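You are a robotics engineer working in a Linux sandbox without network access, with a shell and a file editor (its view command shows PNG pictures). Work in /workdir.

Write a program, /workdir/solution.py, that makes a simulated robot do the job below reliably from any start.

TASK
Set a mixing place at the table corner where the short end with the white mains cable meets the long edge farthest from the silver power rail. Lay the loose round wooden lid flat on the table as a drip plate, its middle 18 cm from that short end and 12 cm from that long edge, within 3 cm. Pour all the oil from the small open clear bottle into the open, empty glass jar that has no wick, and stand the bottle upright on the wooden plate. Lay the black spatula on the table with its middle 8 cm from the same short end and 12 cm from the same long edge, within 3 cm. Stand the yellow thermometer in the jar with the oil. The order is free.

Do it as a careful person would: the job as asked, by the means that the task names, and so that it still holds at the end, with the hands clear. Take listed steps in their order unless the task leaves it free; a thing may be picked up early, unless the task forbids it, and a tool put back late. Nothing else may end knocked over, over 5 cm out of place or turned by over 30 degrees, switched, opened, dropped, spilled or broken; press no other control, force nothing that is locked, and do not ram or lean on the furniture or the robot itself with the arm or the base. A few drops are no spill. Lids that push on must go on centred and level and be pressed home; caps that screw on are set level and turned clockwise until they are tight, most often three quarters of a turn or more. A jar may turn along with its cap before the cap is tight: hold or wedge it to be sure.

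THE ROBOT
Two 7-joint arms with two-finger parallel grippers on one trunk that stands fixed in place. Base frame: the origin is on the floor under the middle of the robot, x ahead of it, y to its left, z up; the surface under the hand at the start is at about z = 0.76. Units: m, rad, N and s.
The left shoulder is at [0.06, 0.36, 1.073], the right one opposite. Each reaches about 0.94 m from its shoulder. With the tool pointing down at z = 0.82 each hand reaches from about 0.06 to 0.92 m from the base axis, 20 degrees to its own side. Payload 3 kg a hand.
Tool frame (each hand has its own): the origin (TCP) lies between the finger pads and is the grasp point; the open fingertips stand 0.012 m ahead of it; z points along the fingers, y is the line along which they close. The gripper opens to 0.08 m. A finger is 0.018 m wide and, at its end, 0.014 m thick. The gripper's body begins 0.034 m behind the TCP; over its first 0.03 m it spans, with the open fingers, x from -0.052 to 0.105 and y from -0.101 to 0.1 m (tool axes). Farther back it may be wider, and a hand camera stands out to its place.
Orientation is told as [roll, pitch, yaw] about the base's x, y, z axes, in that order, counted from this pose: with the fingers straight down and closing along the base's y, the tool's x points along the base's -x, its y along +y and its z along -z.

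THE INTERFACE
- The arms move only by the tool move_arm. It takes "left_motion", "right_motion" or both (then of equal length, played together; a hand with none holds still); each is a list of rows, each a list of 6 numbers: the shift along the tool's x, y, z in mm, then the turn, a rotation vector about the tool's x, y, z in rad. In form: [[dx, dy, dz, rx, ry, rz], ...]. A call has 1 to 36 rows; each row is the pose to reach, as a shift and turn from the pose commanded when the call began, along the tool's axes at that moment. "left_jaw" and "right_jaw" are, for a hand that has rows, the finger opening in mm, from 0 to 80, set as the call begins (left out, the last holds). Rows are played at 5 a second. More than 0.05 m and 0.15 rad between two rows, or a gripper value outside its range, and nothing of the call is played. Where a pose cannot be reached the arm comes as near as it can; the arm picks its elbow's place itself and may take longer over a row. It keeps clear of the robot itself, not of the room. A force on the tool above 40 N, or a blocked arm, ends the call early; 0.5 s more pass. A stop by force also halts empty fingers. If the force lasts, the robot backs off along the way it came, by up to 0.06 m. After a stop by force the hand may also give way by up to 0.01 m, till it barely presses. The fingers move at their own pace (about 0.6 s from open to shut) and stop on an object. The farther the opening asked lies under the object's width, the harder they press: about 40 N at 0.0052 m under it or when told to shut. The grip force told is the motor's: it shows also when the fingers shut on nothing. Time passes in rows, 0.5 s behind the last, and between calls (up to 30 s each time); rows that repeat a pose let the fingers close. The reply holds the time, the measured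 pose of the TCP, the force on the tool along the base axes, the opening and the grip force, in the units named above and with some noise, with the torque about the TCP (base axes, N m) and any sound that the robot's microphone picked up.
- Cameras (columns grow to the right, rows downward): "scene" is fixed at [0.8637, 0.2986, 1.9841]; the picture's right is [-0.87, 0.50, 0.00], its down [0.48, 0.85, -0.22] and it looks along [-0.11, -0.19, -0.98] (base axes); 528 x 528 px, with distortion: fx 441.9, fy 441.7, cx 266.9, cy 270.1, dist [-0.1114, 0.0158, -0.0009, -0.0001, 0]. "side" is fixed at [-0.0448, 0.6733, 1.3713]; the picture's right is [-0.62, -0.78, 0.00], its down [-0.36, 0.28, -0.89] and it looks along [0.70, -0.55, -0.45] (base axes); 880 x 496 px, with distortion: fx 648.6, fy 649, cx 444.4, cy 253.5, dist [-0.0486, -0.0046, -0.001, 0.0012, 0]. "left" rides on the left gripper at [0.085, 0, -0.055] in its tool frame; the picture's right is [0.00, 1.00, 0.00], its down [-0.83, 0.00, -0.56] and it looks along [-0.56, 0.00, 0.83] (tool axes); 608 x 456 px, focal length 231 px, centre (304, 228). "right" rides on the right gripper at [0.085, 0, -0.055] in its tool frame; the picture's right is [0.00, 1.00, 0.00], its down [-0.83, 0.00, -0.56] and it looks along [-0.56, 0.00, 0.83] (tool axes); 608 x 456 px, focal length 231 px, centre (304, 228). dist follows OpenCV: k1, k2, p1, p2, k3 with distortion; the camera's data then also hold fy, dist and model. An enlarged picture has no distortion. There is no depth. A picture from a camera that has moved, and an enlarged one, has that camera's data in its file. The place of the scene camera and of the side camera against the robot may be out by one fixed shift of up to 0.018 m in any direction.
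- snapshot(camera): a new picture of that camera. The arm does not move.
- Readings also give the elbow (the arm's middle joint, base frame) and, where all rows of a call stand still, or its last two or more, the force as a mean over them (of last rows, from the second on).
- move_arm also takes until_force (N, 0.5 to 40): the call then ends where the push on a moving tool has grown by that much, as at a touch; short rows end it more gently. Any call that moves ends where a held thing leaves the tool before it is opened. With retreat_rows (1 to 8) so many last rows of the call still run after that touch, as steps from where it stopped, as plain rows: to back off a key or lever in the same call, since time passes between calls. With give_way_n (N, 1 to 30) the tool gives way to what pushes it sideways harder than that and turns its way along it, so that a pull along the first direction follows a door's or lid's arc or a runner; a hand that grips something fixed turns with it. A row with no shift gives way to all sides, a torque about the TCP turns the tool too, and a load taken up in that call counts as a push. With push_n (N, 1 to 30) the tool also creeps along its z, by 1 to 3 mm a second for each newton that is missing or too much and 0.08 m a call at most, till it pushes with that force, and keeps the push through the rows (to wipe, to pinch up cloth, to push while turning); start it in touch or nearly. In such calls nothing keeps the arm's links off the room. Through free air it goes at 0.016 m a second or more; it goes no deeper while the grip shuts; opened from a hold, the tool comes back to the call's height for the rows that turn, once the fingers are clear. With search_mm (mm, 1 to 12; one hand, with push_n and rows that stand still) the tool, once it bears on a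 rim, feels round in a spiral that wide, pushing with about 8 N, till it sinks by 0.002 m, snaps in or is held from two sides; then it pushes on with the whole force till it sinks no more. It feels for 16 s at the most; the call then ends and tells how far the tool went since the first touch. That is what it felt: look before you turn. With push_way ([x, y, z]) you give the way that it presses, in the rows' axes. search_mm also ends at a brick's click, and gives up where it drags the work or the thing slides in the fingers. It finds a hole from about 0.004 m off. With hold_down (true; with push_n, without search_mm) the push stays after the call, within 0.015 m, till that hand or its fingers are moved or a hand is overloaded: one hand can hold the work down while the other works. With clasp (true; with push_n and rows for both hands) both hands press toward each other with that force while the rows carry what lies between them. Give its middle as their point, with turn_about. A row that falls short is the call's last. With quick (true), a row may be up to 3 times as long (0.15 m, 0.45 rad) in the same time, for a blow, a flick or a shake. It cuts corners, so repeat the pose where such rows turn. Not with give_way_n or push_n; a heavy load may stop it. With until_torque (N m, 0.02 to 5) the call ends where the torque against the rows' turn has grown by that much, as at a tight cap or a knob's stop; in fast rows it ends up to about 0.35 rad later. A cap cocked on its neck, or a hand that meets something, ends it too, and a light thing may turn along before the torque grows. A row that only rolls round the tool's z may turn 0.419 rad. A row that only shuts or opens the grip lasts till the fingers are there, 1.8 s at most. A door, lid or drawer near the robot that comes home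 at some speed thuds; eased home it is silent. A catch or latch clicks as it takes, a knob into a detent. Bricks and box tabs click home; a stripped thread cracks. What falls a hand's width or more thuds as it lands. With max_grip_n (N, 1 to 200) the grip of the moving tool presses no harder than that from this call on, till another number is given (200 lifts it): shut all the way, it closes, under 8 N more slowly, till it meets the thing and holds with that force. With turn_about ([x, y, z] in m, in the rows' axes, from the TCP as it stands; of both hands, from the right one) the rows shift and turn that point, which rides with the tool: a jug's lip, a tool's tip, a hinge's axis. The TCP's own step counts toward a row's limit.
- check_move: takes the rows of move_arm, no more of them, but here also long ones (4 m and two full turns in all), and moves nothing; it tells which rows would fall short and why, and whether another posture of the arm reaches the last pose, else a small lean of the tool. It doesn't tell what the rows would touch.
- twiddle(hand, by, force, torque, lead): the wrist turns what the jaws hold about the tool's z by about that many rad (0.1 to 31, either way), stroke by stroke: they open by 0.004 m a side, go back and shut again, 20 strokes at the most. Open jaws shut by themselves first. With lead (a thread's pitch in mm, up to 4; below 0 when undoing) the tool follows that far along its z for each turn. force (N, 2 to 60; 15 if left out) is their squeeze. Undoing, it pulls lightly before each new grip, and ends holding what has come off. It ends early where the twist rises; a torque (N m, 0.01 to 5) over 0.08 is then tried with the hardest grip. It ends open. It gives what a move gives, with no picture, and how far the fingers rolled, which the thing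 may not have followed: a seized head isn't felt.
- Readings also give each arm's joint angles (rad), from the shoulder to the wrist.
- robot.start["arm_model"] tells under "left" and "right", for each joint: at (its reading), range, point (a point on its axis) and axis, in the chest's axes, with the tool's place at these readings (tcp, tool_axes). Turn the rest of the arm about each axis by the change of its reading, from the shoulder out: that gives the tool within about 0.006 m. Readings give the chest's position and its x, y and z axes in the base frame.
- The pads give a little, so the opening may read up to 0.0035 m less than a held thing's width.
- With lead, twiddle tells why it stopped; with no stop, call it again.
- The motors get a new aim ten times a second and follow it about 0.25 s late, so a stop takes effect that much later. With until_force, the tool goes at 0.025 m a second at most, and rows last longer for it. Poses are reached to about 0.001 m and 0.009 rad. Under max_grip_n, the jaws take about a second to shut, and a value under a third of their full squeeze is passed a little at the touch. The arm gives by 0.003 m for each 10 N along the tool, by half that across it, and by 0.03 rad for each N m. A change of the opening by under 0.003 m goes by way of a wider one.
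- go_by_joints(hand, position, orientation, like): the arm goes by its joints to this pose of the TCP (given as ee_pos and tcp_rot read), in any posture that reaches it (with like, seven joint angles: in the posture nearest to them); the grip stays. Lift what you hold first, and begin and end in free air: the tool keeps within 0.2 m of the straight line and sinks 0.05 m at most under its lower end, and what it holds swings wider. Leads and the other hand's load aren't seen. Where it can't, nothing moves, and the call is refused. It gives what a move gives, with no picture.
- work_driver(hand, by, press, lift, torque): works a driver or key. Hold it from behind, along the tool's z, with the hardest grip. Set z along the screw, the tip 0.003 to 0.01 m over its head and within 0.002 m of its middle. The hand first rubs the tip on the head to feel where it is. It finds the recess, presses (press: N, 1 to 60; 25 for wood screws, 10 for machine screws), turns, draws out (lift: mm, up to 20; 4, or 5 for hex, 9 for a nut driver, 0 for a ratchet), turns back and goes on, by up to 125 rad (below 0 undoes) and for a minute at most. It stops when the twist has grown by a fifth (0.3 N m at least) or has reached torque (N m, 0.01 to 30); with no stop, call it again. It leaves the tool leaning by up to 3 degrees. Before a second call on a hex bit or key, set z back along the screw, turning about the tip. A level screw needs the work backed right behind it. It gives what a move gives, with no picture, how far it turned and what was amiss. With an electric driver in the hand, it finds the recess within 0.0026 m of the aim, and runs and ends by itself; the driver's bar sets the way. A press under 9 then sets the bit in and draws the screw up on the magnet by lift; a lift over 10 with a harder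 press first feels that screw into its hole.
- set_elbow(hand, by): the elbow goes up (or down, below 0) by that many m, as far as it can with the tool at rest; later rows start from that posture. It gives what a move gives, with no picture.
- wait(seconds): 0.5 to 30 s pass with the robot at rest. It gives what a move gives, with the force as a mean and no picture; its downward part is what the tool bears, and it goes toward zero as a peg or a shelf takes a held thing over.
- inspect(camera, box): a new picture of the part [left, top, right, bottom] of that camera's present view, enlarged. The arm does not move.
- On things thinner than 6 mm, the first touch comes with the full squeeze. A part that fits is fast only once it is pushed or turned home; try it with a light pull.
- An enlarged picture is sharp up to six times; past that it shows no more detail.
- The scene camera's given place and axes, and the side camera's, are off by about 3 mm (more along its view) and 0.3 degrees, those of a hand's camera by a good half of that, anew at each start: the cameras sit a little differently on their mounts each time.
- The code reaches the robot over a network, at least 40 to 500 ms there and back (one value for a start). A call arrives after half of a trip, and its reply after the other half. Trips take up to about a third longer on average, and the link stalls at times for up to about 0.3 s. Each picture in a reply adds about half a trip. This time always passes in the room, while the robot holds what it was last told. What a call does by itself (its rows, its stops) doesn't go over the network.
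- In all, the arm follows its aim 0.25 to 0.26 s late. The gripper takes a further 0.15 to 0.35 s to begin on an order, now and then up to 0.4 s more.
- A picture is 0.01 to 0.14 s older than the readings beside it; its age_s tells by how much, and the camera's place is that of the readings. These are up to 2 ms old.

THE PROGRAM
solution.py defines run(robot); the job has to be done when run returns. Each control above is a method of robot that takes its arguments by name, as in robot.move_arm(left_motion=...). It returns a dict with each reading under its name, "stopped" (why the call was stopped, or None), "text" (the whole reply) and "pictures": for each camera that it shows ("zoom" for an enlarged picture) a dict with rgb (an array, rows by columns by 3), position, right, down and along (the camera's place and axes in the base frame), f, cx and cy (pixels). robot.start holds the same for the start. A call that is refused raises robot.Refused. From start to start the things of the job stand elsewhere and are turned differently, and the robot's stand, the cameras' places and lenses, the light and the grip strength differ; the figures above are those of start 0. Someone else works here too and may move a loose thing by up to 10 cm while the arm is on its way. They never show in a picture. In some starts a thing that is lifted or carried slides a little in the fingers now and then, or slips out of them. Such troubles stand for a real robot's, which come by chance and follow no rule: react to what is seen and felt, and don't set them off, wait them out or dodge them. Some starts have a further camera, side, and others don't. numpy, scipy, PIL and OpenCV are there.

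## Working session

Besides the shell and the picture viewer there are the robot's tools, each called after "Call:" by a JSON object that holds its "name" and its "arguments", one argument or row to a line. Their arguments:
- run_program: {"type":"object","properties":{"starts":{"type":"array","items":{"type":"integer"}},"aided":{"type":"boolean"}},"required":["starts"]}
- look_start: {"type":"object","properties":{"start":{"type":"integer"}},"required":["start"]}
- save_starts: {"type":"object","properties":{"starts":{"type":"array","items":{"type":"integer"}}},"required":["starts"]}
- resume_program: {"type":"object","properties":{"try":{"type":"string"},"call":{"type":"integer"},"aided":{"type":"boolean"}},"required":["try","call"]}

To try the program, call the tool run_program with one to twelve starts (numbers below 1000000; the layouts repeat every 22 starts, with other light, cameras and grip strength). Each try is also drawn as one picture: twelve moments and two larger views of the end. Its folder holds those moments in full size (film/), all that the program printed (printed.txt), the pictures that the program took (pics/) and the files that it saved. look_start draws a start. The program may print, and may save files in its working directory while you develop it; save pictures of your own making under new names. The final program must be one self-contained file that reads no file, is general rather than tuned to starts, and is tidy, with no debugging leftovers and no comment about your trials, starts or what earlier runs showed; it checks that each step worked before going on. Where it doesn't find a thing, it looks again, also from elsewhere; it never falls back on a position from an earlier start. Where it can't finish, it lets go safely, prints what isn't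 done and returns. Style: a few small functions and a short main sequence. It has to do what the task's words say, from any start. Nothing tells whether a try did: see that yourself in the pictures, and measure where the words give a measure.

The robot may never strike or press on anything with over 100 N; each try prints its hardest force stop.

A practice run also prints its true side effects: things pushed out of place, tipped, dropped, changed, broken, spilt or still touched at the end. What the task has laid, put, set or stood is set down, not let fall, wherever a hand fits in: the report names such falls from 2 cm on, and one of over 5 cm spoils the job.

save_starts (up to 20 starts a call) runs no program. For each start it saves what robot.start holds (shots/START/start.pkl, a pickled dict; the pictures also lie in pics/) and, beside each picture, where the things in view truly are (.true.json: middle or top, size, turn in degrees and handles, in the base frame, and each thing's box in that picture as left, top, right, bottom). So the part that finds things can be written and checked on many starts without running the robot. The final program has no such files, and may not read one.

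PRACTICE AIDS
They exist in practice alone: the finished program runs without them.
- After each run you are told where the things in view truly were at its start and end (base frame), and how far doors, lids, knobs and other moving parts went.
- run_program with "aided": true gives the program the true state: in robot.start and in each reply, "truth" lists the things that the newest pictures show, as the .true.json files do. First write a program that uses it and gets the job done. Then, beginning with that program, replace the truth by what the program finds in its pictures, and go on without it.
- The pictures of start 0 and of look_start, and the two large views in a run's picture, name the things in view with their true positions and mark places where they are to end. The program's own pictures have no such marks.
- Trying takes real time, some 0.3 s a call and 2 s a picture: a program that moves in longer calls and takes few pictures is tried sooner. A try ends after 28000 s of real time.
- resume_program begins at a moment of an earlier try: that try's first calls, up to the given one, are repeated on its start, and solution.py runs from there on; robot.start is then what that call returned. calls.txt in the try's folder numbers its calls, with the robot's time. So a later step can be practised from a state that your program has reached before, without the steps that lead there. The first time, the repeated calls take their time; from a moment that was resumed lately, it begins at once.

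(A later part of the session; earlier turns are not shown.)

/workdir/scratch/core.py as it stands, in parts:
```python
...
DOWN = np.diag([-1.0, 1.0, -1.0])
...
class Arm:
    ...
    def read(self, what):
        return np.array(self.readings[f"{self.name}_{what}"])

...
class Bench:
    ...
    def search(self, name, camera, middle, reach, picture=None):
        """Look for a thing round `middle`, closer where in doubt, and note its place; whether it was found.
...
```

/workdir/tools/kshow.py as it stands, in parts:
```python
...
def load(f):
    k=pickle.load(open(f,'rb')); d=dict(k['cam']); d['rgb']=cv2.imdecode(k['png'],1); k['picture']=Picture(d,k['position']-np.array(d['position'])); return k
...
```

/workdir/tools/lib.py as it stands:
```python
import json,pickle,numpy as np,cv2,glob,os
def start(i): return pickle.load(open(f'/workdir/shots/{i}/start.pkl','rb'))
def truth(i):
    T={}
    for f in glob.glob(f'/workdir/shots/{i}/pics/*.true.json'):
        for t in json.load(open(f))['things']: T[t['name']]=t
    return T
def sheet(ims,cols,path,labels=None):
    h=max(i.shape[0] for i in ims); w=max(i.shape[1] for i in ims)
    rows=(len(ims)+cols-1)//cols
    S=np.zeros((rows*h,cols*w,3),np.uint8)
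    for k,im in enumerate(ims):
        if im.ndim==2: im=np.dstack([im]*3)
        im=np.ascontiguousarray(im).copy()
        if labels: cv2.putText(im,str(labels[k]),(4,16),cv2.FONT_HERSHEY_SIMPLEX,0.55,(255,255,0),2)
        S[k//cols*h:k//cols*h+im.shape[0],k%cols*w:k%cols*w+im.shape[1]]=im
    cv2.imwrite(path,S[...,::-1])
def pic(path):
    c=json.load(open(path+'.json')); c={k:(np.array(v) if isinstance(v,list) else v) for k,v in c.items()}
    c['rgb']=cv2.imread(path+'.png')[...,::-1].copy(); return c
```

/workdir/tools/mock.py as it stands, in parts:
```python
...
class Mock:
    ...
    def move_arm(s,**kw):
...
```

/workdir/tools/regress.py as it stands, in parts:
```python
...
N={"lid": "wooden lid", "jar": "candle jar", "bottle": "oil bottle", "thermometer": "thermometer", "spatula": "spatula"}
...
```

```bash
cd /workdir && f=$(find runs/018_start29 -name log.txt); awk '/^125 /,/^160 /' $f | cut -c1-330
```

```text
125 t=None check_move  every row is in reach
   GRASP thermometer left [0.    0.    0.018 3.142 0.14 ] angle -3.91 3s
126 t=249.3 move_arm left_jaw=66.0 left[15] p[0.7575, 0.2073, 1.0275] r[0.002, 0.14, -0.771] F[0.3, 0.6, -1.1] gap 0.0658 g0.0 q[0.072, 0.675, 0.248, 1.189, -0.225, 1.421, -0.449]
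127 t=None inspect camera=left box=[86, 0, 522, 316]
   FIND thermometer d=0.34 reach=0.125 fits 0.92 err right -0.4 xy -1.0,0.4 a 1.4 0.3s
128 t=252.4 move_arm  left[9] p[0.7544, 0.2066, 0.8363] r[0.002, 0.14, -0.763] F[-0.4, 0.3, -0.6] gap 0.0658 g0.1 q[0.058, 0.873, 0.241, 1.356, -0.295, 1.068, -0.379]
129 t=None inspect camera=left box=[0, 0, 608, 413]
   FIND thermometer d=0.16 reach=0.035 fits 0.93 err right -0.1 xy -0.4,0.2 a 1.6 0.3s
130 t=254.8 move_arm  left[6] p[0.7527, 0.2076, 0.8129] r[0.002, 0.14, -0.763] F[0.1, 0.0, 0.4] gap 0.0658 g0.1 q[0.059, 0.906, 0.232, 1.361, -0.302, 1.03, -0.374]
131 t=258.1 move_arm until_force=3 left[13] p[0.7499, 0.2092, 0.7793] r[0.002, 0.14, -0.763] F[-0.7, 0.7, -0.9] gap 0.0658 g0.0 q[0.065, 0.958, 0.222, 1.361, -0.311, 0.979, -0.367]
132 t=260.6 move_arm left_jaw=0 max_grip_n=200 left[7] p[0.7499, 0.2092, 0.7795] r[0.001, 0.14, -0.757] F[0.8, -0.1, 0.3] gap 0.0447 g36.2 q[0.065, 0.958, 0.22, 1.36, -0.309, 0.979, -0.361]
133 t=None inspect camera=scene box=[259, 312, 347, 400]
   FIND bottle d=1.28 reach=0.03 fits 0.85 err right 0.0 xy -0.0,2.9 0.1s
134 t=None inspect camera=scene box=[192, 249, 297, 354]
   FIND jar d=1.30 reach=0.125 fits 1.01/0.42/0.33 err right -3.3 xy 0.9,3.4 0.2s
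135 t=None check_move  every row is in reach
   CARRY to_stand z 0.809 mid [0.565 0.23 ] to [ 0.515  0.051  1.04  -1.561 -0.995] 2s
136 t=267.7 move_arm  left[26] p[0.5153, 0.0499, 1.0411] r[0.005, -0.996, -1.564] F[-0.6, -0.4, 0.3] gap 0.0447 g35.9 q[-0.895, -0.103, 1.274, 2.34, 1.417, 0.99, -2.135]
      TRUTH thermometer [0.518, 0.075, 0.976] y180.0 t155
137 t=None inspect camera=left box=[45, 238, 565, 456]
   HOLD thermometer fit 0.94 change mm [-1.5  0.2 -1.1] deg [1.8 1.3] now [-1.5000e-03  2.0000e-04  1.8400e-02  3.1721e+00  1.6140e-01]
138 t=None inspect camera=scene box=[192, 249, 297, 354]
   FIND jar d=1.30 reach=0.125 fits 0.41/0.32/0.31 err right -80.7 xy 89.7,86.4 0.2s
139 t=None inspect camera=scene box=[197, 249, 285, 337]
   FIND jar d=1.31 reach=0.014 fits 0.42 err right -82.9 xy 94.2,88.9 0.1s
140 t=None inspect camera=right box=[290, 229, 391, 305]
   FIND jar d=0.81 reach=0.125 fits 0.92/0.33/0.32 err right 1.0 xy -2.1,-2.6 0.2s
141 t=None check_move  every row is in reach
   CARRY to_stand z 1.040 mid [0.515 0.051] to [ 0.515  0.051  1.04  -1.561 -0.995] 1s
142 t=274.0 move_arm  left[5] p[0.5153, 0.05, 1.041] r[0.005, -0.996, -1.562] F[0.2, 0.0, -0.4] gap 0.0447 g35.7 q[-0.895, -0.103, 1.274, 2.34, 1.417, 0.99, -2.135]
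143 t=277.7 move_arm until_force=2 left[15] p[0.5149, 0.0543, 0.9818] r[0.003, -0.996, -1.562] F[0.2, -0.5, -0.4] gap 0.0447 g36.1 q[-0.829, 0.248, 1.276, 2.368, 1.292, 0.682, -2.229]
      TRUTH thermometer [0.517, 0.08, 0.917] y180.0 t155
144 t=281.2 move_arm until_force=2 left[14] p[0.5142, 0.0693, 0.9361] r[0.005, -0.996, -1.562] F[0.1, -0.1, -0.7] gap 0.0447 g36.0 q[-0.75, 0.396, 1.175, 2.382, 1.265, 0.585, -2.332]
      TRUTH thermometer [0.516, 0.095, 0.871] y180.0 t155
145 t=284.4 move_arm until_force=1.5 left[25] p[0.5141, 0.0646, 0.9147] r[0.007, -0.904, -1.569] F[-0.2, -1.6, 0.3] gap 0.0447 g36.6 q[-0.644, 0.422, 1.105, 2.372, 1.192, 0.489, -2.272] STOPPED stopped in row 13 (left hand): the force on the tool changed by as much as was asked; the commanded pose now lies on the row's line, as 
      TRUTH thermometer [0.516, 0.096, 0.852] y179.0 t150
146 t=286.7 move_arm left_jaw=66.0 max_grip_n=200 left[7] p[0.5144, 0.0651, 0.9144] r[0.004, -0.897, -1.565] F[0.1, 0.6, 0.9] gap 0.0664 g0.1 q[-0.639, 0.419, 1.101, 2.372, 1.185, 0.487, -2.262] TEXT heard: thud
      TRUTH thermometer [0.586, 0.045, 0.774] y30.0 t97
147 t=289.0 move_arm  left[8] p[0.515, 0.0807, 0.9266] r[-0.005, -0.897, -1.564] F[0.0, -0.5, -0.3] gap 0.0664 g0.1 q[-0.698, 0.351, 1.117, 2.388, 1.169, 0.565, -2.239]
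148 t=291.2 move_arm  left[8] p[0.5131, 0.1105, 1.0332] r[-0.007, -0.897, -1.564] F[0.5, 0.1, 0.0] gap 0.0664 g0.1 q[-0.86, -0.195, 1.112, 2.388, 1.302, 1.093, -2.126]
149 t=None check_move  every row is in reach
150 t=295.3 move_arm left_jaw=80.0 left[14] p[0.4224, 0.5, 1.1235] r[0.003, -0.344, -1.22] F[0.3, 0.6, 0.0] gap 0.08 g0.1 q[-1.203, -0.604, 0.562, 2.416, 0.63, 1.435, -2.112]
151 t=296.8 set_elbow hand=left by=0.2 p[0.4223, 0.5003, 1.1233] r[0.003, -0.342, -1.22] q[-0.789, -0.513, 0.227, 2.435, 0.459, 1.321, -1.957]
152 t=None inspect camera=scene box=[123, 132, 417, 425]
   FIND lid d=1.30 reach=0.02 fits 1.19/0.28 err right -2.9 xy -0.0,2.9 0.1s
   FIND jar d=1.30 reach=0.02 fits 1.05 err right -2.4 xy -0.1,2.4 0.0s
   FIND bottle d=1.28 reach=0.02 fits 0.75 err right 0.0 xy -2.5,4.1 0.0s
   FIND spatula d=1.31 reach=0.02 fits 1.00 err right -3.3 xy -1.4,3.2 a -0.2 0.2s
153 t=None inspect camera=scene box=[204, 261, 292, 349]
154 t=None inspect camera=left box=[233, 192, 334, 295]
155 t=None inspect camera=right box=[305, 238, 406, 316]
   FIND thermometer d=1.34 reach=0.02 fits  0.0s
   FIND thermometer d=1.31 reach=0.45 fits 0.54 err right 111.3 xy -5.3,-111.8 a 121.9 0.5s
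   SURVEY undone ['thermometer'] corner [ 0.222 -0.041  0.76 ] fixtures [('melter', [0.847, -0.058]), ('melter', [0.932, 0.15]), ('closed jar', [0.845, 0.076])] shifts {'left': -0.0001, 'right': -0.0006, 'scene': [-0.008, 0.002, 0.016]}
156 t=None check_move  every row is in reach
   GRASP thermometer right [0.    0.    0.018 0.    0.279] angle 1.08 3s
157 t=304.9 move_arm right_jaw=66.0 right[18] p[0.5528, 0.0094, 1.0335] r[-0.002, 0.279, 1.079] F[-0.2, 0.3, -0.4] gap 0.0654 g0.1 q[0.344, 0.426, 0.403, 1.58, -0.258, 1.442, -0.274]
158 t=None inspect camera=right box=[104, 0, 502, 341]
   FIND thermometer d=0.35 reach=0.125 fits 0.47/0.29/0.27 err right -39.5 xy -15.9,-113.5 a 114.6 0.3s
159 t=None inspect camera=right box=[181, 32, 435, 292]
   FIND thermometer d=0.35 reach=0.014 fits 0.45/0.28 err right -40.0 xy -14.1,-111.3 a 114.6 0.3s
   TROUBLE the thermometer is not where it was
160 t=None check_move  every row is in reach
```

View /workdir/runs/018_start29/film.png

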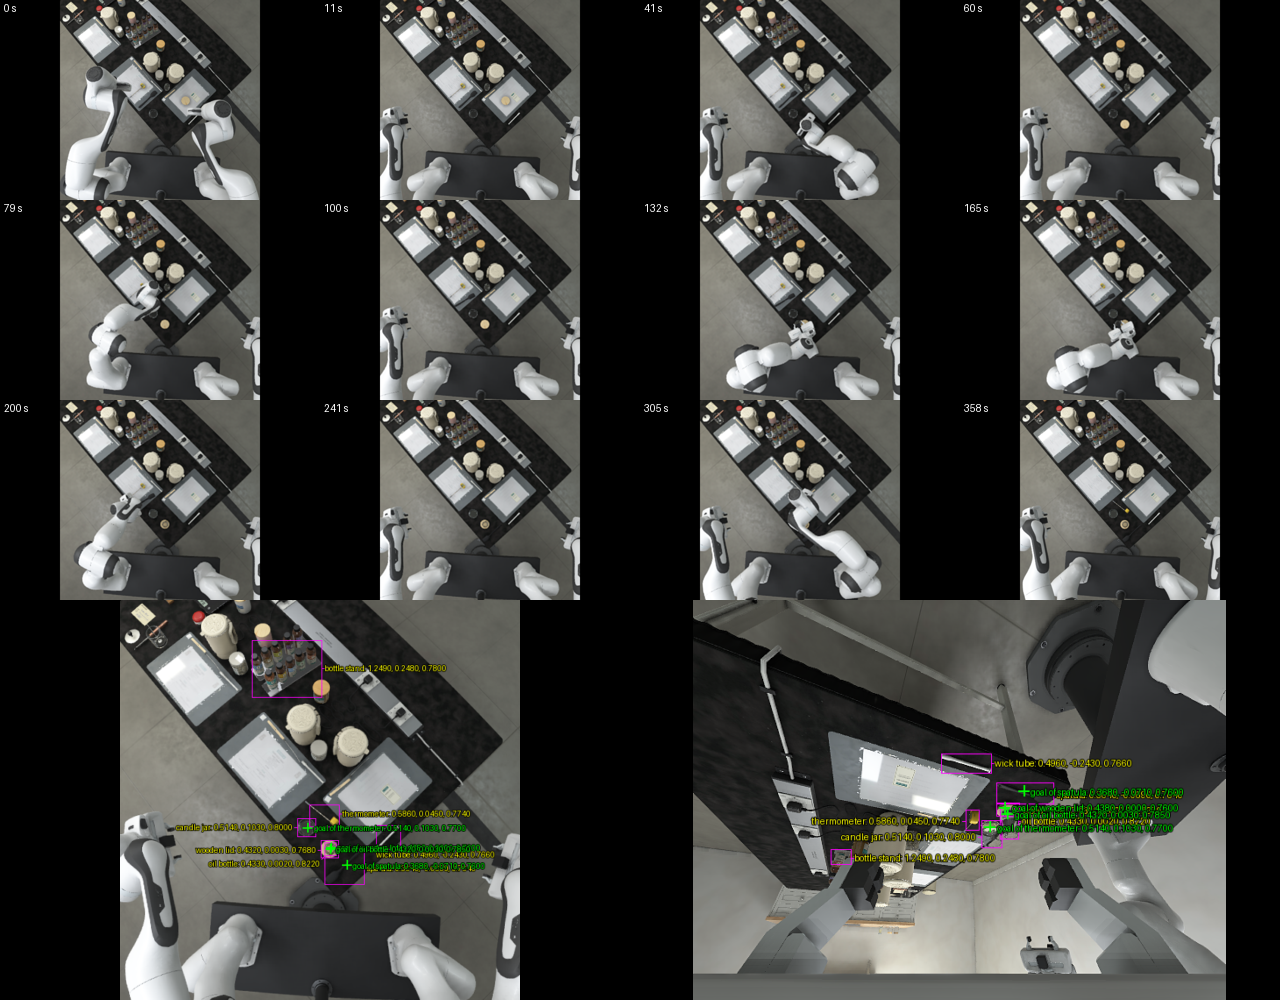

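```bash
cd /workdir && cat tools/brief.py; for d in runs/01[3-8]_*; do f=$d/log.txt; [ -f $f ] || continue; echo "== $d"; grep -A4 "until_force=1.5" $f | grep -v "^--" | sed -e 's/q\[[^]]*\]//' -e 's/STOPPED stopped in \(row [0-9]*\).*/STOP \1/' | grep -E "until_force=1.5|TRUTH" | cut -c1-150 | head -3; done
```

```text
import sys,re,glob,numpy as np
LEAST=dict(lid=.6,jar=.62,bottle=.6,spatula=.68,thermometer=.5)
SHORT='-s' in sys.argv
for pre in [a for a in sys.argv[1:] if a!='-s']:
  for d in sorted(glob.glob(f'/workdir/runs/{pre}*')):
    print('==',d.split('/')[-1],end=' '); last=''; out=[]; seen=set(); n=0; held=False; pos={}; cur='-'
    for l in open(d+'/log.txt'):
        l=l.rstrip()
        m=re.match(r'(\d+) t=(\S+) (\S+)',l)
        if m:
            n=int(m[1]); last=l
            g=re.search(r'gap (\S+) g(\S+)',l)
            if g: held=float(g[2])>5
            if 'STOPPED' in l and 'as much as was asked' not in l: out.append(f'\n  {n} '+re.sub(r' q\[.*?\]','',l)[:330])
            elif 'STOPPED' in l: out.append(f'[{n} touch z{re.search(r" p.(.*?)]",l)[1].split(",")[2]}]')
            elif '_jaw=0 ' in l: out.append(f'[{n} gap {g[1]}]')
            if 'TEXT' in l and m[3]=='move_arm' and 'STOPPED' not in l: out.append(f'[{n} {l.split("TEXT")[1][:100]}]')
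        elif 'TROUBLE' in l or 'REFUSED' in l: out.append(f'\n  {n} !! '+l.strip()[:200])
        elif 'GRASP' in l:
            w=l.split(); cur=w[1]; v=re.findall(r'-?\d+\.\d*',l); out.append(f'\n  {n} {w[1]} {w[2]} x{float(v[0]):.3f} yaw{np.degrees(float(v[3])+float(v[5])):.0f} p{np.degrees(float(v[4])):.0f}')
        elif 'TINT' in l: out.append('tint'+l.split()[1])
        elif 'HOLD' in l:
            v=re.findall(r'-?\d+\.\d*',l); out.append(f'[hold {v[0]} {v[1]},{v[2]},{v[3]} {v[5]}d]')
        elif 'FIND' in l:
            m=re.match(r' +FIND (\w+) d=(\S+) reach=(\S+) fits (\S*)(?: err right \S+ xy (\S+),(\S+))?',l)
            if m and m[1] in LEAST and m[4]:
                f=[float(x) for x in m[4].split('/')]; e=np.hypot(float(m[5]),float(m[6])) if m[5] else 0; dd=float(m[2])
                if f[0]>LEAST[m[1]]-.04 and e>(4 if dd<.25 else 8 if dd<.5 else 14) and (m[1],round(e/3)) not in seen: seen.add((m[1],round(e/3))); out.append(f'<{n} {m[1]} d{dd} {m[4][:9]} ERR{e:.0f}>')
                elif f[0]<LEAST[m[1]]+.04 and e<14 and not(m[1]=='bottle' and m[3]=='0.02') and (dd<.5 or not held) and (m[1],m[3],dd>1) not in seen: seen.add((m[1],m[3],dd>1)); out.append(f'<{n} {m[1]} d{dd} r{m[3]} LOW {m[4][:9]} e{e:.0f}>')
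        elif 'TRUTH' in l:
            for nm,c in re.findall(r'([a-z][a-z ]+) \[(.*?)\]',l[12:]):
                c=np.array(eval(c)); mine=held and cur in nm
                if nm in pos and not mine and np.linalg.norm(c-pos[nm])>(0.006 if not(cur=='thermometer'==nm and c[2]>.82) else 0.04): out.append(f'{{{n} MOVED {nm} {np.round(c-pos[nm],3)} t{re.search(nm+r".*? t(-?[0-9.]+)",l)[1]}}}')
                pos[nm]=c
    txt=' '.join(out)
    if SHORT: txt=' '.join(re.findall(r'\{[^}]*\}|<[^>]*>|\d+ !! [^\n]{0,110}|STOPPED[^\n]{0,100}',txt))+' tints '+' '.join(re.findall(r'tint(\S+)',txt))
    print(txt)
== runs/013_start0
== runs/014_start0
130 t=302.7 move_arm until_force=1.5 left[25] p[0.5003, 0.1006, 0.9015] r[-0.002, -0.768, -0.999] F[0.3, -0.2, 0.7] gap 0.0443 g40.0  STOP row 23
      TRUTH thermometer [0.481, 0.134, 0.846] y-148.0 t142
      TRUTH thermometer [0.482, 0.13, 0.843] y-148.0 t139
== runs/014_start3
202 t=366.8 move_arm until_force=1.5 left[25] p[0.4784, 0.0987, 0.9137] r[0.0, -0.852, -1.039] F[0.7, -1.4, 1.9] gap 0.0446 g29.1  STOP row 12
      TRUTH thermometer [0.465, 0.125, 0.852] y-150.0 t152
      TRUTH thermometer [0.468, 0.108, 0.843] y-154.0 t138
== runs/015_start11
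123 t=253.5 move_arm until_force=1.5 left[25] p[0.5776, 0.1087, 0.9067] r[-0.004, -0.782, -0.935] F[-0.2, -0.9, -0.6] gap 0.0447 g29.0  STOP row 19
      TRUTH thermometer [0.557, 0.138, 0.849] y-144.0 t146
      TRUTH thermometer [0.561, 0.113, 0.83] y22.0 t138
== runs/015_start12
129 t=329.9 move_arm until_force=1.5 left[25] p[0.5313, 0.0313, 0.8972] r[0.009, -0.71, -1.082] F[-0.3, 0.5, -0.1] gap 0.0447 g29.6 
      TRUTH thermometer [0.514, 0.069, 0.846] y-153.0 t138
      TRUTH thermometer [0.51, 0.069, 0.843] y-156.0 t138
== runs/015_start13
119 t=249.7 move_arm until_force=1.5 left[25] p[0.602, -0.0117, 0.8973] r[0.004, -0.709, -1.079] F[-0.3, 0.4, -0.7] gap 0.0449 g26.2 
      TRUTH thermometer [0.582, 0.025, 0.845] y-151.0 t139
      TRUTH thermometer [0.582, 0.025, 0.843] y-158.0 t138
== runs/015_start14
123 t=257.5 move_arm until_force=1.5 left[25] p[0.4915, 0.07, 0.9057] r[0.002, -0.805, -1.072] F[0.3, -0.7, -0.3] gap 0.0446 g30.6  STOP row 17
      TRUTH thermometer [0.476, 0.102, 0.849] y-152.0 t146
      TRUTH thermometer [0.48, 0.092, 0.843] y-150.0 t139
== runs/016_start15
110 t=243.2 move_arm until_force=1.5 left[25] p[0.4901, 0.0615, 0.9087] r[-0.004, -0.843, -1.087] F[0.1, 0.0, -0.1] gap 0.0447 g23.8  STOP row 18
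      TRUTH thermometer [0.474, 0.094, 0.849] y-153.0 t146
      TRUTH thermometer [0.489, 0.076, 0.831] y29.0 t139
== runs/016_start16
117 t=228.5 move_arm until_force=1.5 left[25] p[0.546, 0.1067, 0.9066] r[0.003, -0.837, -0.963] F[-0.4, -0.2, -0.9] gap 0.0446 g25.0  STOP row 18
      TRUTH thermometer [0.528, 0.137, 0.85] y-146.0 t146
      TRUTH thermometer [0.531, 0.129, 0.843] y-145.0 t138
== runs/016_start17
120 t=235.7 move_arm until_force=1.5 left[25] p[0.5444, 0.1615, 0.8985] r[-0.004, -0.754, -1.339] F[-0.2, 0.5, -0.8] gap 0.0446 g30.7 
      TRUTH thermometer [0.536, 0.197, 0.849] y-167.0 t141
      TRUTH thermometer [0.537, 0.196, 0.843] y-160.0 t138
== runs/016_start18
115 t=231.0 move_arm until_force=1.5 left[25] p[0.5352, 0.0545, 0.8981] r[0.009, -0.747, -1.044] F[-0.2, 0.7, -0.2] gap 0.0443 g41.6 
      TRUTH thermometer [0.518, 0.09, 0.847] y-151.0 t141
      TRUTH thermometer [0.515, 0.092, 0.843] y-149.0 t139
== runs/016_start19
112 t=231.1 move_arm until_force=1.5 left[25] p[0.5043, -0.0325, 0.9126] r[-0.004, -0.909, -1.705] F[-0.2, -0.8, -0.3] gap 0.0448 g28.8  STOP row 12
      TRUTH thermometer [0.511, -0.001, 0.852] y171.0 t150
      TRUTH thermometer [0.505, -0.014, 0.843] y175.0 t138
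== runs/016_start20
115 t=240.2 move_arm until_force=1.5 left[25] p[0.5426, 0.1039, 0.9023] r[-0.007, -0.782, -0.962] F[-0.4, -0.1, 0.1] gap 0.0445 g23.7  STOP row 23
      TRUTH thermometer [0.522, 0.136, 0.847] y-146.0 t144
      TRUTH thermometer [0.524, 0.13, 0.843] y-146.0 t139
== runs/016_start21
153 t=296.0 move_arm until_force=1.5 left[25] p[0.5317, 0.1177, 0.9071] r[0.002, -0.843, -0.958] F[0.7, -0.1, 0.4] gap 0.0447 g39.4  STOP row 18
      TRUTH thermometer [0.511, 0.147, 0.849] y-145.0 t146
      TRUTH thermometer [0.516, 0.139, 0.843] y-146.0 t138
== runs/016_start6
139 t=262.9 move_arm until_force=1.5 left[25] p[0.535, 0.0294, 0.8987] r[0.002, -0.754, -1.084] F[0.5, 0.6, 0.3] gap 0.0446 g26.0 
      TRUTH thermometer [0.517, 0.065, 0.845] y-153.0 t141
      TRUTH thermometer [0.517, 0.062, 0.843] y-154.0 t139
== runs/018_start22
126 t=231.2 move_arm until_force=1.5 left[25] p[0.4729, 0.0995, 0.9143] r[-0.002, -0.916, -1.543] F[0.1, 0.2, -1.0] gap 0.0444 g37.8  STOP row 11
      TRUTH thermometer [0.47, 0.132, 0.852] y-178.0 t151
      TRUTH thermometer [0.452, 0.116, 0.831] y-28.0 t139
== runs/018_start23
120 t=228.6 move_arm until_force=1.5 left[25] p[0.5815, 0.0144, 0.9142] r[-0.002, -1.049, -1.83] F[0.5, -1.0, 0.6] gap 0.0444 g28.9  STOP row 12
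      TRUTH thermometer [0.589, 0.041, 0.851] y165.0 t150
      TRUTH thermometer [0.587, 0.032, 0.842] y-171.0 t138
== runs/018_start24
115 t=232.9 move_arm until_force=1.5 left[25] p[0.5442, 0.0861, 0.9074] r[0.0, -0.836, -1.492] F[-0.2, -1.0, -0.1] gap 0.0446 g28.5  STOP row 19
      TRUTH thermometer [0.543, 0.121, 0.849] y-176.0 t146
      TRUTH thermometer [0.539, 0.109, 0.845] y-171.0 t136
== runs/018_start25
126 t=232.3 move_arm until_force=1.5 left[25] p[0.4481, 0.088, 0.9124] r[0.002, -0.762, -1.843] F[0.6, -0.3, 0.3] gap 0.0449 g21.1  STOP row 13
      TRUTH thermometer [0.456, 0.119, 0.852] y164.0 t149
      TRUTH thermometer [0.464, 0.092, 0.831] y6.0 t139
== runs/018_start26
127 t=232.7 move_arm until_force=1.5 left[25] p[0.4874, 0.1308, 0.9176] r[0.002, -0.817, -1.492] F[0.6, -2.9, 3.5] gap 0.0436 g30.1  STOP row 12
      TRUTH thermometer [0.486, 0.153, 0.853] y-176.0 t152
      TRUTH thermometer [0.489, 0.136, 0.843] y-177.0 t139
== runs/018_start27
123 t=233.7 move_arm until_force=1.5 left[25] p[0.5089, 0.107, 0.9104] r[0.002, -0.874, -1.484] F[0.5, -0.5, -0.5] gap 0.0446 g45.1  STOP row 15
      TRUTH thermometer [0.508, 0.141, 0.85] y-176.0 t148
      TRUTH thermometer [0.506, 0.128, 0.843] y-175.0 t139
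== runs/018_start28
126 t=279.5 move_arm until_force=1.5 left[25] p[0.5042, 0.0277, 0.9033] r[0.005, -0.796, -1.613] F[0.2, -1.2, -1.0] gap 0.0446 g27.0  STOP row 22
      TRUTH thermometer [0.507, 0.065, 0.847] y177.0 t144
      TRUTH thermometer [0.505, 0.059, 0.843] y177.0 t139
== runs/018_start29
145 t=284.4 move_arm until_force=1.5 left[25] p[0.5141, 0.0646, 0.9147] r[0.007, -0.904, -1.569] F[-0.2, -1.6, 0.3] gap 0.0447 g36.6  STOP row 13
      TRUTH thermometer [0.516, 0.096, 0.852] y179.0 t150
      TRUTH thermometer [0.586, 0.045, 0.774] y30.0 t97
== runs/018_start30
119 t=228.6 move_arm until_force=1.5 left[25] p[0.6061, 0.0301, 0.9034] r[-0.003, -0.794, -1.768] F[-0.3, -0.3, -0.1] gap 0.0443 g31.2  STOP row 22
      TRUTH thermometer [0.615, 0.066, 0.847] y167.0 t144
      TRUTH thermometer [0.611, 0.061, 0.843] y171.0 t138
== runs/018_start31
141 t=276.8 move_arm until_force=1.5 left[25] p[0.5635, 0.1344, 0.9128] r[-0.007, -1.037, -1.651] F[-0.5, -1.6, 1.6] gap 0.0444 g33.0  STOP row 13
      TRUTH thermometer [0.568, 0.167, 0.851] y174.0 t150
      TRUTH thermometer [0.557, 0.154, 0.842] y174.0 t138
```

```bash
cd /workdir && python3 - <<'E'
import json,glob
for f in sorted(glob.glob('shots/0/pics/*scene*.true.json')):
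    for t in json.load(open(f)) if isinstance(json.load(open(f)),list) else json.load(open(f))['things']:
        if t['name'] in('thermometer','candle jar','oil bottle'): print(t)
E
cat > tools/stand.py <<'E'
import sys,re,glob,numpy as np
for pre in sys.argv[1:]:
  for d in sorted(glob.glob(f'/workdir/runs/{pre}*')):
    try: L=open(d+'/log.txt').read().split('\n')
    except FileNotFoundError: continue
    jar=None; on=False; out=[]; th=None; last=None
    for l in L:
        if 'GRASP' in l: on='thermometer' in l; g=l
        m=re.match(r'(\d+) t=',l)
        if m: last=l
        if 'TRUTH' in l:
            m=re.search(r'candle jar (\[.*?\])',l)
            if m:
                j=np.array(eval(m[1]))
                if on and jar is not None: out.append(f'JAR{np.round((j-jar)*1000)[:2]}')
                jar=j
            m=re.search(r'thermometer (\[.*?\]) y(\S+) t([0-9.]+)',l)
            if m and on and jar is not None:
                c=np.array(eval(m[1])); yaw=np.radians(float(m[2])-90); t=np.radians(float(m[3]))
                if c[2]<0.875 and c[2]>0.8:
                    h=np.array([np.cos(yaw),np.sin(yaw),0]); 
                    if h@(jar-c)<0 and np.hypot(*(jar-c)[:2])>0.015: h=-h; dn=-1
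                    else: dn=1
                    ax=h*np.sin(t)+np.array([0,0,np.cos(t)]); nrm=h*-np.cos(t)+np.array([0,0,np.sin(t)])
                    tip=c+0.085*ax-0.008*nrm*dn
                    F=re.search(r'F(\[.*?\])',last)
                    out.append(f"[{last.split()[0]} lean{180-np.degrees(t):.0f} b{1000*(tip-jar)@h:.0f} s{1000*np.cross(h,tip-jar)[2]:.0f} z{1000*(tip[2]-.76):.0f}{' DOWN' if dn<0 else ''}{' stop '+F[1] if 'STOPPED' in last else ''}]")
                elif c[2]<0.8 and out: out.append('FELL')
    print(d.split('/')[-1], ' '.join(out))
E
python3 tools/stand.py 014 015 016 018
```

```text
{'name': 'oil bottle', 'centre': [0.746, 0.004, 0.805], 'size': [0.049, 0.049, 0.091], 'yaw': -43.0, 'tilt': 0, 'foot_top_z': [0.76, 0.851], 'box': [240, 232, 258, 257]}
{'name': 'candle jar', 'centre': [0.47, 0.146, 0.8], 'size': [0.072, 0.072, 0.079], 'yaw': 145.0, 'tilt': 0, 'foot_top_z': [0.76, 0.839], 'box': [346, 225, 376, 257]}
{'name': 'thermometer', 'centre': [0.701, 0.26, 0.775], 'size': [0.046, 0.026, 0.166], 'yaw': -135.0, 'tilt': 90, 'foot_top_z': [0.762, 0.788], 'box': [279, 303, 330, 326]}
014_start0 [129 lean25 b20 s-3 z33] [130 lean38 b30 s-3 z14 stop [0.3, -0.2, 0.7]] [131 lean41 b30 s-2 z14]
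014_start3 [201 lean28 b29 s-4 z34] [202 lean28 b28 s-4 z13 stop [0.7, -1.4, 1.9]] [203 lean42 b30 s0 z14]
015_start11 [122 lean27 b26 s-6 z35] [123 lean34 b30 s-5 z14 stop [-0.2, -0.9, -0.6]] [124 lean42 b29 s-1 z12 DOWN]
015_start12 [128 lean28 b20 s-1 z34] [129 lean42 b28 s-3 z17] [130 lean42 b30 s-0 z14]
015_start13 [118 lean27 b19 s1 z33] [119 lean41 b29 s1 z16] [120 lean42 b30 s-1 z14]
015_start14 [122 lean28 b26 s-3 z33] [123 lean34 b30 s-3 z14 stop [0.3, -0.7, -0.3]] [124 lean41 b28 s-1 z14]
016_start15 [109 lean25 b19 s-2 z31] [110 lean34 b30 s-2 z14 stop [0.1, 0.0, -0.1]] [111 lean41 b28 s-6 z12 DOWN]
016_start16 [116 lean25 b18 s-4 z32] [117 lean34 b28 s-3 z15 stop [-0.4, -0.2, -0.9]] [118 lean42 b30 s-1 z14]
016_start17 [120 lean39 b28 s-1 z18] [121 lean42 b30 s1 z14]
016_start18 [115 lean39 b24 s-7 z16] [116 lean41 b30 s-4 z14]
016_start19 [111 lean25 b20 s-3 z30] [112 lean30 b29 s-4 z14 stop [-0.2, -0.8, -0.3]] [113 lean42 b31 s1 z14]
016_start20 [114 lean25 b20 s-2 z34] [115 lean36 b29 s-4 z14 stop [-0.4, -0.1, 0.1]] [116 lean41 b29 s-2 z14]
016_start21 [152 lean25 b18 s-1 z32] [153 lean34 b29 s-1 z14 stop [0.7, -0.1, 0.4]] [154 lean42 b30 s-1 z14]
016_start6 [138 lean25 b21 s-2 z32] [139 lean39 b30 s-3 z14] [140 lean41 b30 s-2 z14]
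018_start22 [125 lean25 b13 s1 z29] [126 lean29 b20 s0 z14 stop [0.1, 0.2, -1.0]] [127 lean41 b27 s2 z12 DOWN]
018_start23 [119 lean25 b15 s0 z30] [120 lean30 b23 s-0 z13 stop [0.5, -1.0, 0.6]] [121 lean42 b31 s8 z13]
018_start24 [114 lean25 b21 s-0 z33] [115 lean34 b30 s-2 z14 stop [-0.2, -1.0, -0.1]] [116 lean44 b31 s5 z18]
018_start25 [125 lean25 b18 s0 z30] [126 lean31 b28 s1 z15 stop [0.6, -0.3, 0.3]] [127 lean41 b26 s-1 z12 DOWN]
018_start26 JAR[0. 2.] [126 lean27 b31 s-3 z32] [127 lean28 b30 s-4 z14 stop [0.6, -2.9, 3.5]] [128 lean41 b29 s-6 z14]
018_start27 [122 lean25 b19 s-4 z31] [123 lean32 b30 s-4 z14 stop [0.5, -0.5, -0.5]] [124 lean41 b29 s-1 z14]
018_start28 [125 lean25 b20 s-1 z32] [126 lean36 b30 s-2 z14 stop [0.2, -1.2, -1.0]] [127 lean41 b30 s-0 z14]
018_start29 [144 lean25 b21 s-2 z31] [145 lean30 b29 s-2 z14 stop [-0.2, -1.6, 0.3]] FELL
018_start30 [118 lean25 b19 s-3 z33] [119 lean36 b30 s-2 z14 stop [-0.3, -0.3, -0.1]] [120 lean42 b31 s2 z14]
018_start31 [140 lean25 b20 s-3 z31] [141 lean30 b30 s-4 z13 stop [-0.5, -1.6, 1.6]] [142 lean42 b31 s6 z13]
```

```bash
cd /workdir && cat runs/018_start29/printed.txt | tail -20; cat tools/kshow.py; python3 tools/kshow.py 018_start29:129,137,158,159
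```

```text
The spatula has to wait: the fingers did not close on the spatula.
The thermometer has to wait: the thermometer is not where it was.
The thermometer has to wait: the thermometer is not where it was.
The thermometer has to wait: the thermometer is not where it was.
The thermometer has to wait: the thermometer is not where it was.
Not done: thermometer.
import sys; sys.path.insert(0,'/workdir/tools'); sys.path.insert(0,'/workdir/scratch')
from lib import *
import core as S
from core import *
def load(f):
    k=pickle.load(open(f,'rb')); d=dict(k['cam']); d['rgb']=cv2.imdecode(k['png'],1); k['picture']=Picture(d,k['position']-np.array(d['position'])); return k
def draw(im,P,strokes,col):
    for a in P.pixels(strokes): cv2.circle(im,(int(a.mean().real+.5),int(a.mean().imag+.5)),2,col,-1)
def render(f,W=450,marks=True):
    k=load(f); P=k['picture']; im=P.data['rgb'].copy(); lab=os.path.basename(f)[2:-4]
    if k['kind']=='find':
        r=find(P,k['name'],k['middle'],k['reach'])
        for (pl,fit),col in zip(r[:2],((255,0,0),(0,128,255))):
            pl=pl.copy()
            if not KINDS[k['name']].long: pl[3]=np.arctan2(P.position[1]-pl[1],P.position[0]-pl[0])
            if marks: draw(im,P,placed(KINDS[k['name']].outline,pl),col)
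            lab+=f' {fit:.2f}'
    else:
        h,fit=find_hold(P,k['pose'],k['name'],k['hold']); o=HELD_OUTLINES[k['name']][0][1]; lab+=f' {fit:.2f}'
        if marks: draw(im,P,from_tool(k['pose'],to_tool(h,o.reshape(-1,3))).reshape(-1,2,3),(255,0,0))
    s=min(W/im.shape[1],W/im.shape[0]); return cv2.resize(im,None,fx=s,fy=s,interpolation=cv2.INTER_AREA),lab
if __name__=='__main__':
    fs=[]
    for a in sys.argv[1:]:
        run,ids=a.split(':')
        for i in ids.split(','): fs+=sorted(glob.glob(f'/workdir/runs/{run}/k_{i}*.pkl'))
    R=[render(f) for f in fs]; sheet([r[0] for r in R],3,'/workdir/view/a.png',[r[1] for r in R])
```

View /workdir/view/a.png

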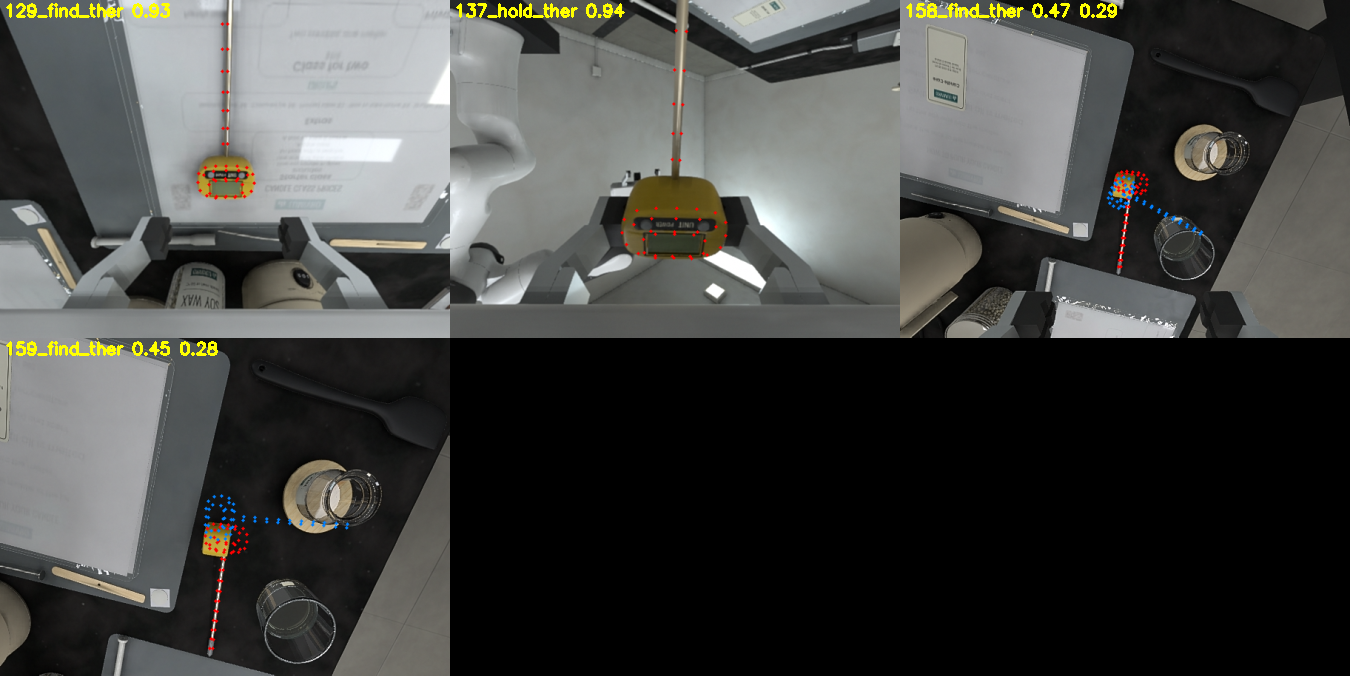

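```bash
cd /workdir && for r in 016_start6 016_start21 018_start31; do echo == $r; grep -B3 -A3 "left the tool" runs/$r/log.txt | sed -e 's/q\[[^]]*\]//' | cut -c1-260; done; echo; awk '/^33 /,/^42 /' runs/018_start29/log.txt | sed -e 's/q\[[^]]*\]//' | cut -c1-240
```

```text
== 016_start6
   FIND bottle d=1.28 reach=0.03 fits 0.81/0.22 err right 0.0 xy 0.5,-0.6 0.1s
83 t=None check_move  every row is in reach
   CARRY to_rest z 0.915 mid [ 0.498 -0.035] to [ 0.372 -0.155  0.794 -1.396  0.   ] 1s
84 t=161.6 move_arm  left[33] p[0.6253, 0.0856, 0.8929] r[-0.003, -0.003, -0.799] F[0.0, -0.3, 0.8] gap 0.0002 g19.2  STOPPED stopped in row 8 (left hand): the held thing left the tool; the commanded pose is now the measured one
      TRUTH spatula [0.617, 0.101, 0.765] y-52.0 t4
   TROUBLE the left hand did not get there: stopped in row 8 (left hand): the held thing left the tool; the commanded pose is now the measured one
85 t=164.4 move_arm left_jaw=36.0 max_grip_n=200 left[7] p[0.625, 0.0843, 0.8918] r[-0.003, -0.005, -0.801] F[0.5, 0.0, 0.4] gap 0.0362 g0.1 
86 t=166.8 move_arm  left[9] p[0.6249, 0.0848, 0.9132] r[-0.003, -0.005, -0.801] F[0.1, 0.8, -0.2] gap 0.0362 g0.0 
87 t=168.9 move_arm  left[8] p[0.6242, 0.0849, 1.029] r[-0.003, -0.005, -0.801] F[0.1, 0.0, 0.3] gap 0.0362 g0.0 
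== 016_start21
   FIND jar d=1.33 reach=0.125 fits 1.05/0.37 err right -1.3 xy 1.3,0.2 0.2s
17 t=None check_move  every row is in reach
   CARRY to_rest z 0.807 mid [ 0.541 -0.081] to [ 4.380e-01 -1.000e-03  7.960e-01  1.022e+00  0.000e+00] 3s
18 t=36.2 move_arm  right[18] p[0.5731, -0.1058, 0.8067] r[0.002, 0.002, 1.08] F[-0.5, 0.4, -0.6] gap 0.0544 g0.1  STOPPED stopped in row 9 (right hand): the held thing left the tool; the commanded pose is now the measured one
      TRUTH wooden lid [0.619, -0.145, 0.771] y-138.0 t0
   TROUBLE the right hand did not get there: stopped in row 9 (right hand): the held thing left the tool; the commanded pose is now the measured one
19 t=39.0 move_arm right_jaw=80.0 max_grip_n=200 right[7] p[0.5742, -0.1066, 0.807] r[0.002, 0.0, 1.073] F[-0.3, -0.3, -0.9] gap 0.0795 g0.0 
20 t=41.4 move_arm  right[8] p[0.5741, -0.1069, 0.8276] r[0.002, 0.0, 1.073] F[-0.4, -0.3, -0.3] gap 0.0795 g0.1 
21 t=44.5 move_arm  right[13] p[0.5738, -0.1066, 1.031] r[0.002, 0.0, 1.073] F[-0.5, -0.8, 0.0] gap 0.0795 g0.0 
--
   FIND jar d=1.33 reach=0.125 fits 0.36/0.34/0.33 err right -56.3 xy 66.5,-24.6 0.2s
35 t=None check_move  every row is in reach
   CARRY to_rest z 0.808 mid [ 0.567 -0.029] to [ 0.359 -0.059  0.796 -3.924  0.262] 2s
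36 t=69.8 move_arm  left[20] p[0.6011, 0.1354, 0.8077] r[-0.002, 0.26, -1.1] F[-0.5, -0.2, 0.1] gap 0.0001 g29.9  STOPPED stopped in row 7 (left hand): the held thing left the tool; the commanded pose is now the measured one
      TRUTH spatula [0.605, 0.188, 0.765] y-50.0 t4
   TROUBLE the left hand did not get there: stopped in row 7 (left hand): the held thing left the tool; the commanded pose is now the measured one
37 t=72.1 move_arm left_jaw=36.0 max_grip_n=200 left[7] p[0.6012, 0.1365, 0.8076] r[0.0, 0.26, -1.098] F[-0.7, 0.6, 0.2] gap 0.0358 g0.0 
38 t=74.3 move_arm  left[8] p[0.604, 0.132, 0.8283] r[0.0, 0.26, -1.098] F[0.1, -0.2, -0.6] gap 0.0358 g0.1 
39 t=77.3 move_arm  left[12] p[0.6075, 0.1229, 1.0302] r[-0.002, 0.26, -1.1] F[0.3, -0.9, -0.5] gap 0.0358 g0.0 
== 018_start31
   FIND jar d=1.33 reach=0.125 fits 0.46/0.35/0.33 err right -107.7 xy 117.7,34.6 0.7s
41 t=None check_move  every row is in reach
   CARRY to_rest z 0.837 mid [0.575 0.047] to [ 0.452 -0.074  0.795 -3.927  0.   ] 2s
42 t=82.7 move_arm  left[22] p[0.6089, 0.08, 0.8394] r[0.0, 0.0, -1.932] F[-0.3, 0.0, -0.4] gap 0.0002 g25.3  STOPPED stopped in row 19 (left hand): the held thing left the tool; the commanded pose is now the measured one
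      TRUTH spatula [0.647, 0.124, 0.765] y-94.0 t4
   TROUBLE the left hand did not get there: stopped in row 19 (left hand): the held thing left the tool; the commanded pose is now the measured one
43 t=85.1 move_arm left_jaw=36.0 max_grip_n=200 left[7] p[0.609, 0.0801, 0.8393] r[0.0, 0.0, -1.927] F[0.5, -1.5, 0.1] gap 0.0355 g0.0 
44 t=87.5 move_arm  left[9] p[0.6097, 0.0806, 0.8616] r[0.0, 0.0, -1.927] F[-0.1, 0.8, -0.3] gap 0.0355 g0.0 
45 t=90.4 move_arm  left[11] p[0.6094, 0.0801, 1.0297] r[0.0, 0.0, -1.927] F[-0.6, 0.3, 0.6] gap 0.0355 g0.1 

33 t=None inspect camera=left box=[139, 0, 470, 306]
   FIND spatula d=0.35 reach=0.125 fits 1.12 err right 0.6 xy 0.8,0.1 a 0.0 1.3s
34 t=70.5 move_arm  left[9] p[0.6554, 0.1439, 0.8369] r[-0.002, 0.263, -0.786] F[0.3, -0.6, -0.2] gap 0.0359 g0.0 
35 t=None inspect camera=left box=[76, 0, 540, 374]
   FIND spatula d=0.16 reach=0.035 fits 1.09/0.55 err right 0.3 xy 0.8,-0.4 a 0.0 0.8s
36 t=73.0 move_arm  left[6] p[0.6511, 0.1464, 0.8121] r[-0.002, 0.263, -0.786] F[0.1, 0.0, 0.5] gap 0.0359 g0.1 
      TRUTH spatula [0.617, 0.188, 0.765] y-47.0 t4
37 t=76.3 move_arm until_force=3 left[13] p[0.6478, 0.1522, 0.778] r[-0.002, 0.263, -0.786] F[0.4, 0.3, -0.7] gap 0.0359 g0.1 
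38 t=78.8 move_arm left_jaw=0 max_grip_n=200 left[7] p[0.6479, 0.1519, 0.7788] r[-0.002, 0.263, -0.786] F[-0.3, -0.6, 1.9] gap 0.0292 g36.0 
      TRUTH spatula [0.627, 0.192, 0.766] y-57.0 t8
   TROUBLE the fingers did not close on the spatula
39 t=81.2 move_arm left_jaw=36.0 max_grip_n=200 left[7] p[0.6478, 0.1519, 0.7778] r[-0.002, 0.263, -0.786] F[0.3, 0.8, 0.2] gap 0.0363 g0.1 
      TRUTH spatula [0.627, 0.192, 0.765] y-57.0 t4
40 t=83.5 move_arm  left[8] p[0.651, 0.1485, 0.7979] r[-0.002, 0.263, -0.786] F[0.4, 0.0, 0.5] gap 0.0363 g0.1 
41 t=87.0 move_arm  left[14] p[0.6593, 0.1421, 1.0298] r[-0.002, 0.263, -0.786] F[-0.3, -0.6, 0.6] gap 0.0363 g0.0 
42 t=None check_move  every row is in reach
```

```bash
cd /workdir && cat > tools/slides.py <<'E'
import sys,re,glob,numpy as np
from scipy.spatial.transform import Rotation as R
D=np.diag([-1,1,-1.]); N=dict(lid='wooden lid',bottle='oil bottle',spatula='spatula',thermometer='thermometer')
for pre in sys.argv[1:]:
  for d in sorted(glob.glob(f'/workdir/runs/{pre}*')):
    try: L=open(d+'/log.txt').read().split('\n')
    except FileNotFoundError: continue
    known={}; cur=None; ref=None; out=[]; pend=None; shown=0
    for i,l in enumerate(L):
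        if 'GRASP' in l: cur=l.split()[1]; hand=l.split()[2]; ref=None
        fresh=False
        if i+1<len(L) and 'TRUTH' in L[i+1]:
            for nm,c,y,t in re.findall(r'([a-z][a-z ]+) \[(.*?)\] y(\S+) t([-0-9.]+)',L[i+1][12:]):
                known[nm.strip()]=(np.array(eval(c)),float(y),float(t)); fresh|= cur is not None and nm.strip()==N[cur]
        m=re.match(r'(\d+) t=\S+ move_arm.* (left|right)\[\d+\] p(\[.*?\]) r(\[.*?\]) F.* gap (\S+) g(\S+)',l)
        if m and cur and m[2]==hand:
            if float(m[6])>5 and float(m[5])>.004 and (fresh or ref is None):
                A=R.from_euler('xyz',eval(m[4])).as_matrix()@D; v=1000*(known[N[cur]][0]-eval(m[3]))@A
                if ref is None: ref=v; prev=v
                if np.linalg.norm(v-prev)>2.2: out.append(f'{cur}@{m[1]} {np.round(v-ref).astype(int)}'); prev=v
    print(d.split('/')[-1],'; '.join(out))
E
python3 tools/slides.py 014 015 016 018; python3 tools/regress.py thermometer 016 018 2>&1 | tail -12 | cut -c1-400
```

```text
014_start0 
014_start3 bottle@64 [-1  0 -2]; thermometer@202 [-1  0  6]
015_start11 thermometer@123 [0 0 4]
015_start12 bottle@65 [ 1  2 -1]
015_start13 
015_start14 thermometer@123 [0 0 3]
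016_start15 
016_start16 bottle@69 [ 0  1 -2]; bottle@75 [1 1 0]
016_start17 
016_start18 lid@18 [ 0 -1  6]; bottle@62 [-9 -1  7]; bottle@84 [-10  -3   6]; thermometer@106 [ 1 -2  0]
016_start19 
016_start20 
016_start21 bottle@75 [-1 -1 -3]
016_start6 bottle@49 [1 0 2]
018_start22 
018_start23 thermometer@111 [ 1 -2  3]
018_start24 bottle@69 [3 0 4]
018_start25 
018_start26 spatula@43 [2 1 1]; bottle@71 [2 1 2]; thermometer@110 [ 0 -2  9]; thermometer@126 [-1 -2 13]; thermometer@127 [-3 -2 17]
018_start27 
018_start28 
018_start29 
018_start30 
018_start31 bottle@60 [ 2 -1 -1]
scene wide: n=7 fit med 0.80 err med 2.2 max 5.3 false max 0.00 (016_start17/k_006); lowest ['0.78 016_start17/k_006', '0.79 016_start19/k_006', '0.79 016_start15/k_006']
scene: n=62 fit med 0.81 err med 2.5 max 5.5 false max 0.00 (016_start16/k_053); lowest ['0.70 016_start16/k_053', '0.70 016_start16/k_098', '0.73 016_start16/k_030']
mid: n=22 fit med 0.90 err med 2.0 max 5.2 false max 0.47 (018_start29/k_158); lowest ['0.00 018_start29/k_169', '0.00 018_start29/k_180', '0.00 018_start29/k_191']
near: n=18 fit med 0.92 err med 1.4 max 4.1 false max 0.00 (018_start28/k_112); lowest ['0.89 018_start28/k_112', '0.89 016_start16/k_103', '0.89 016_start18/k_099']
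```

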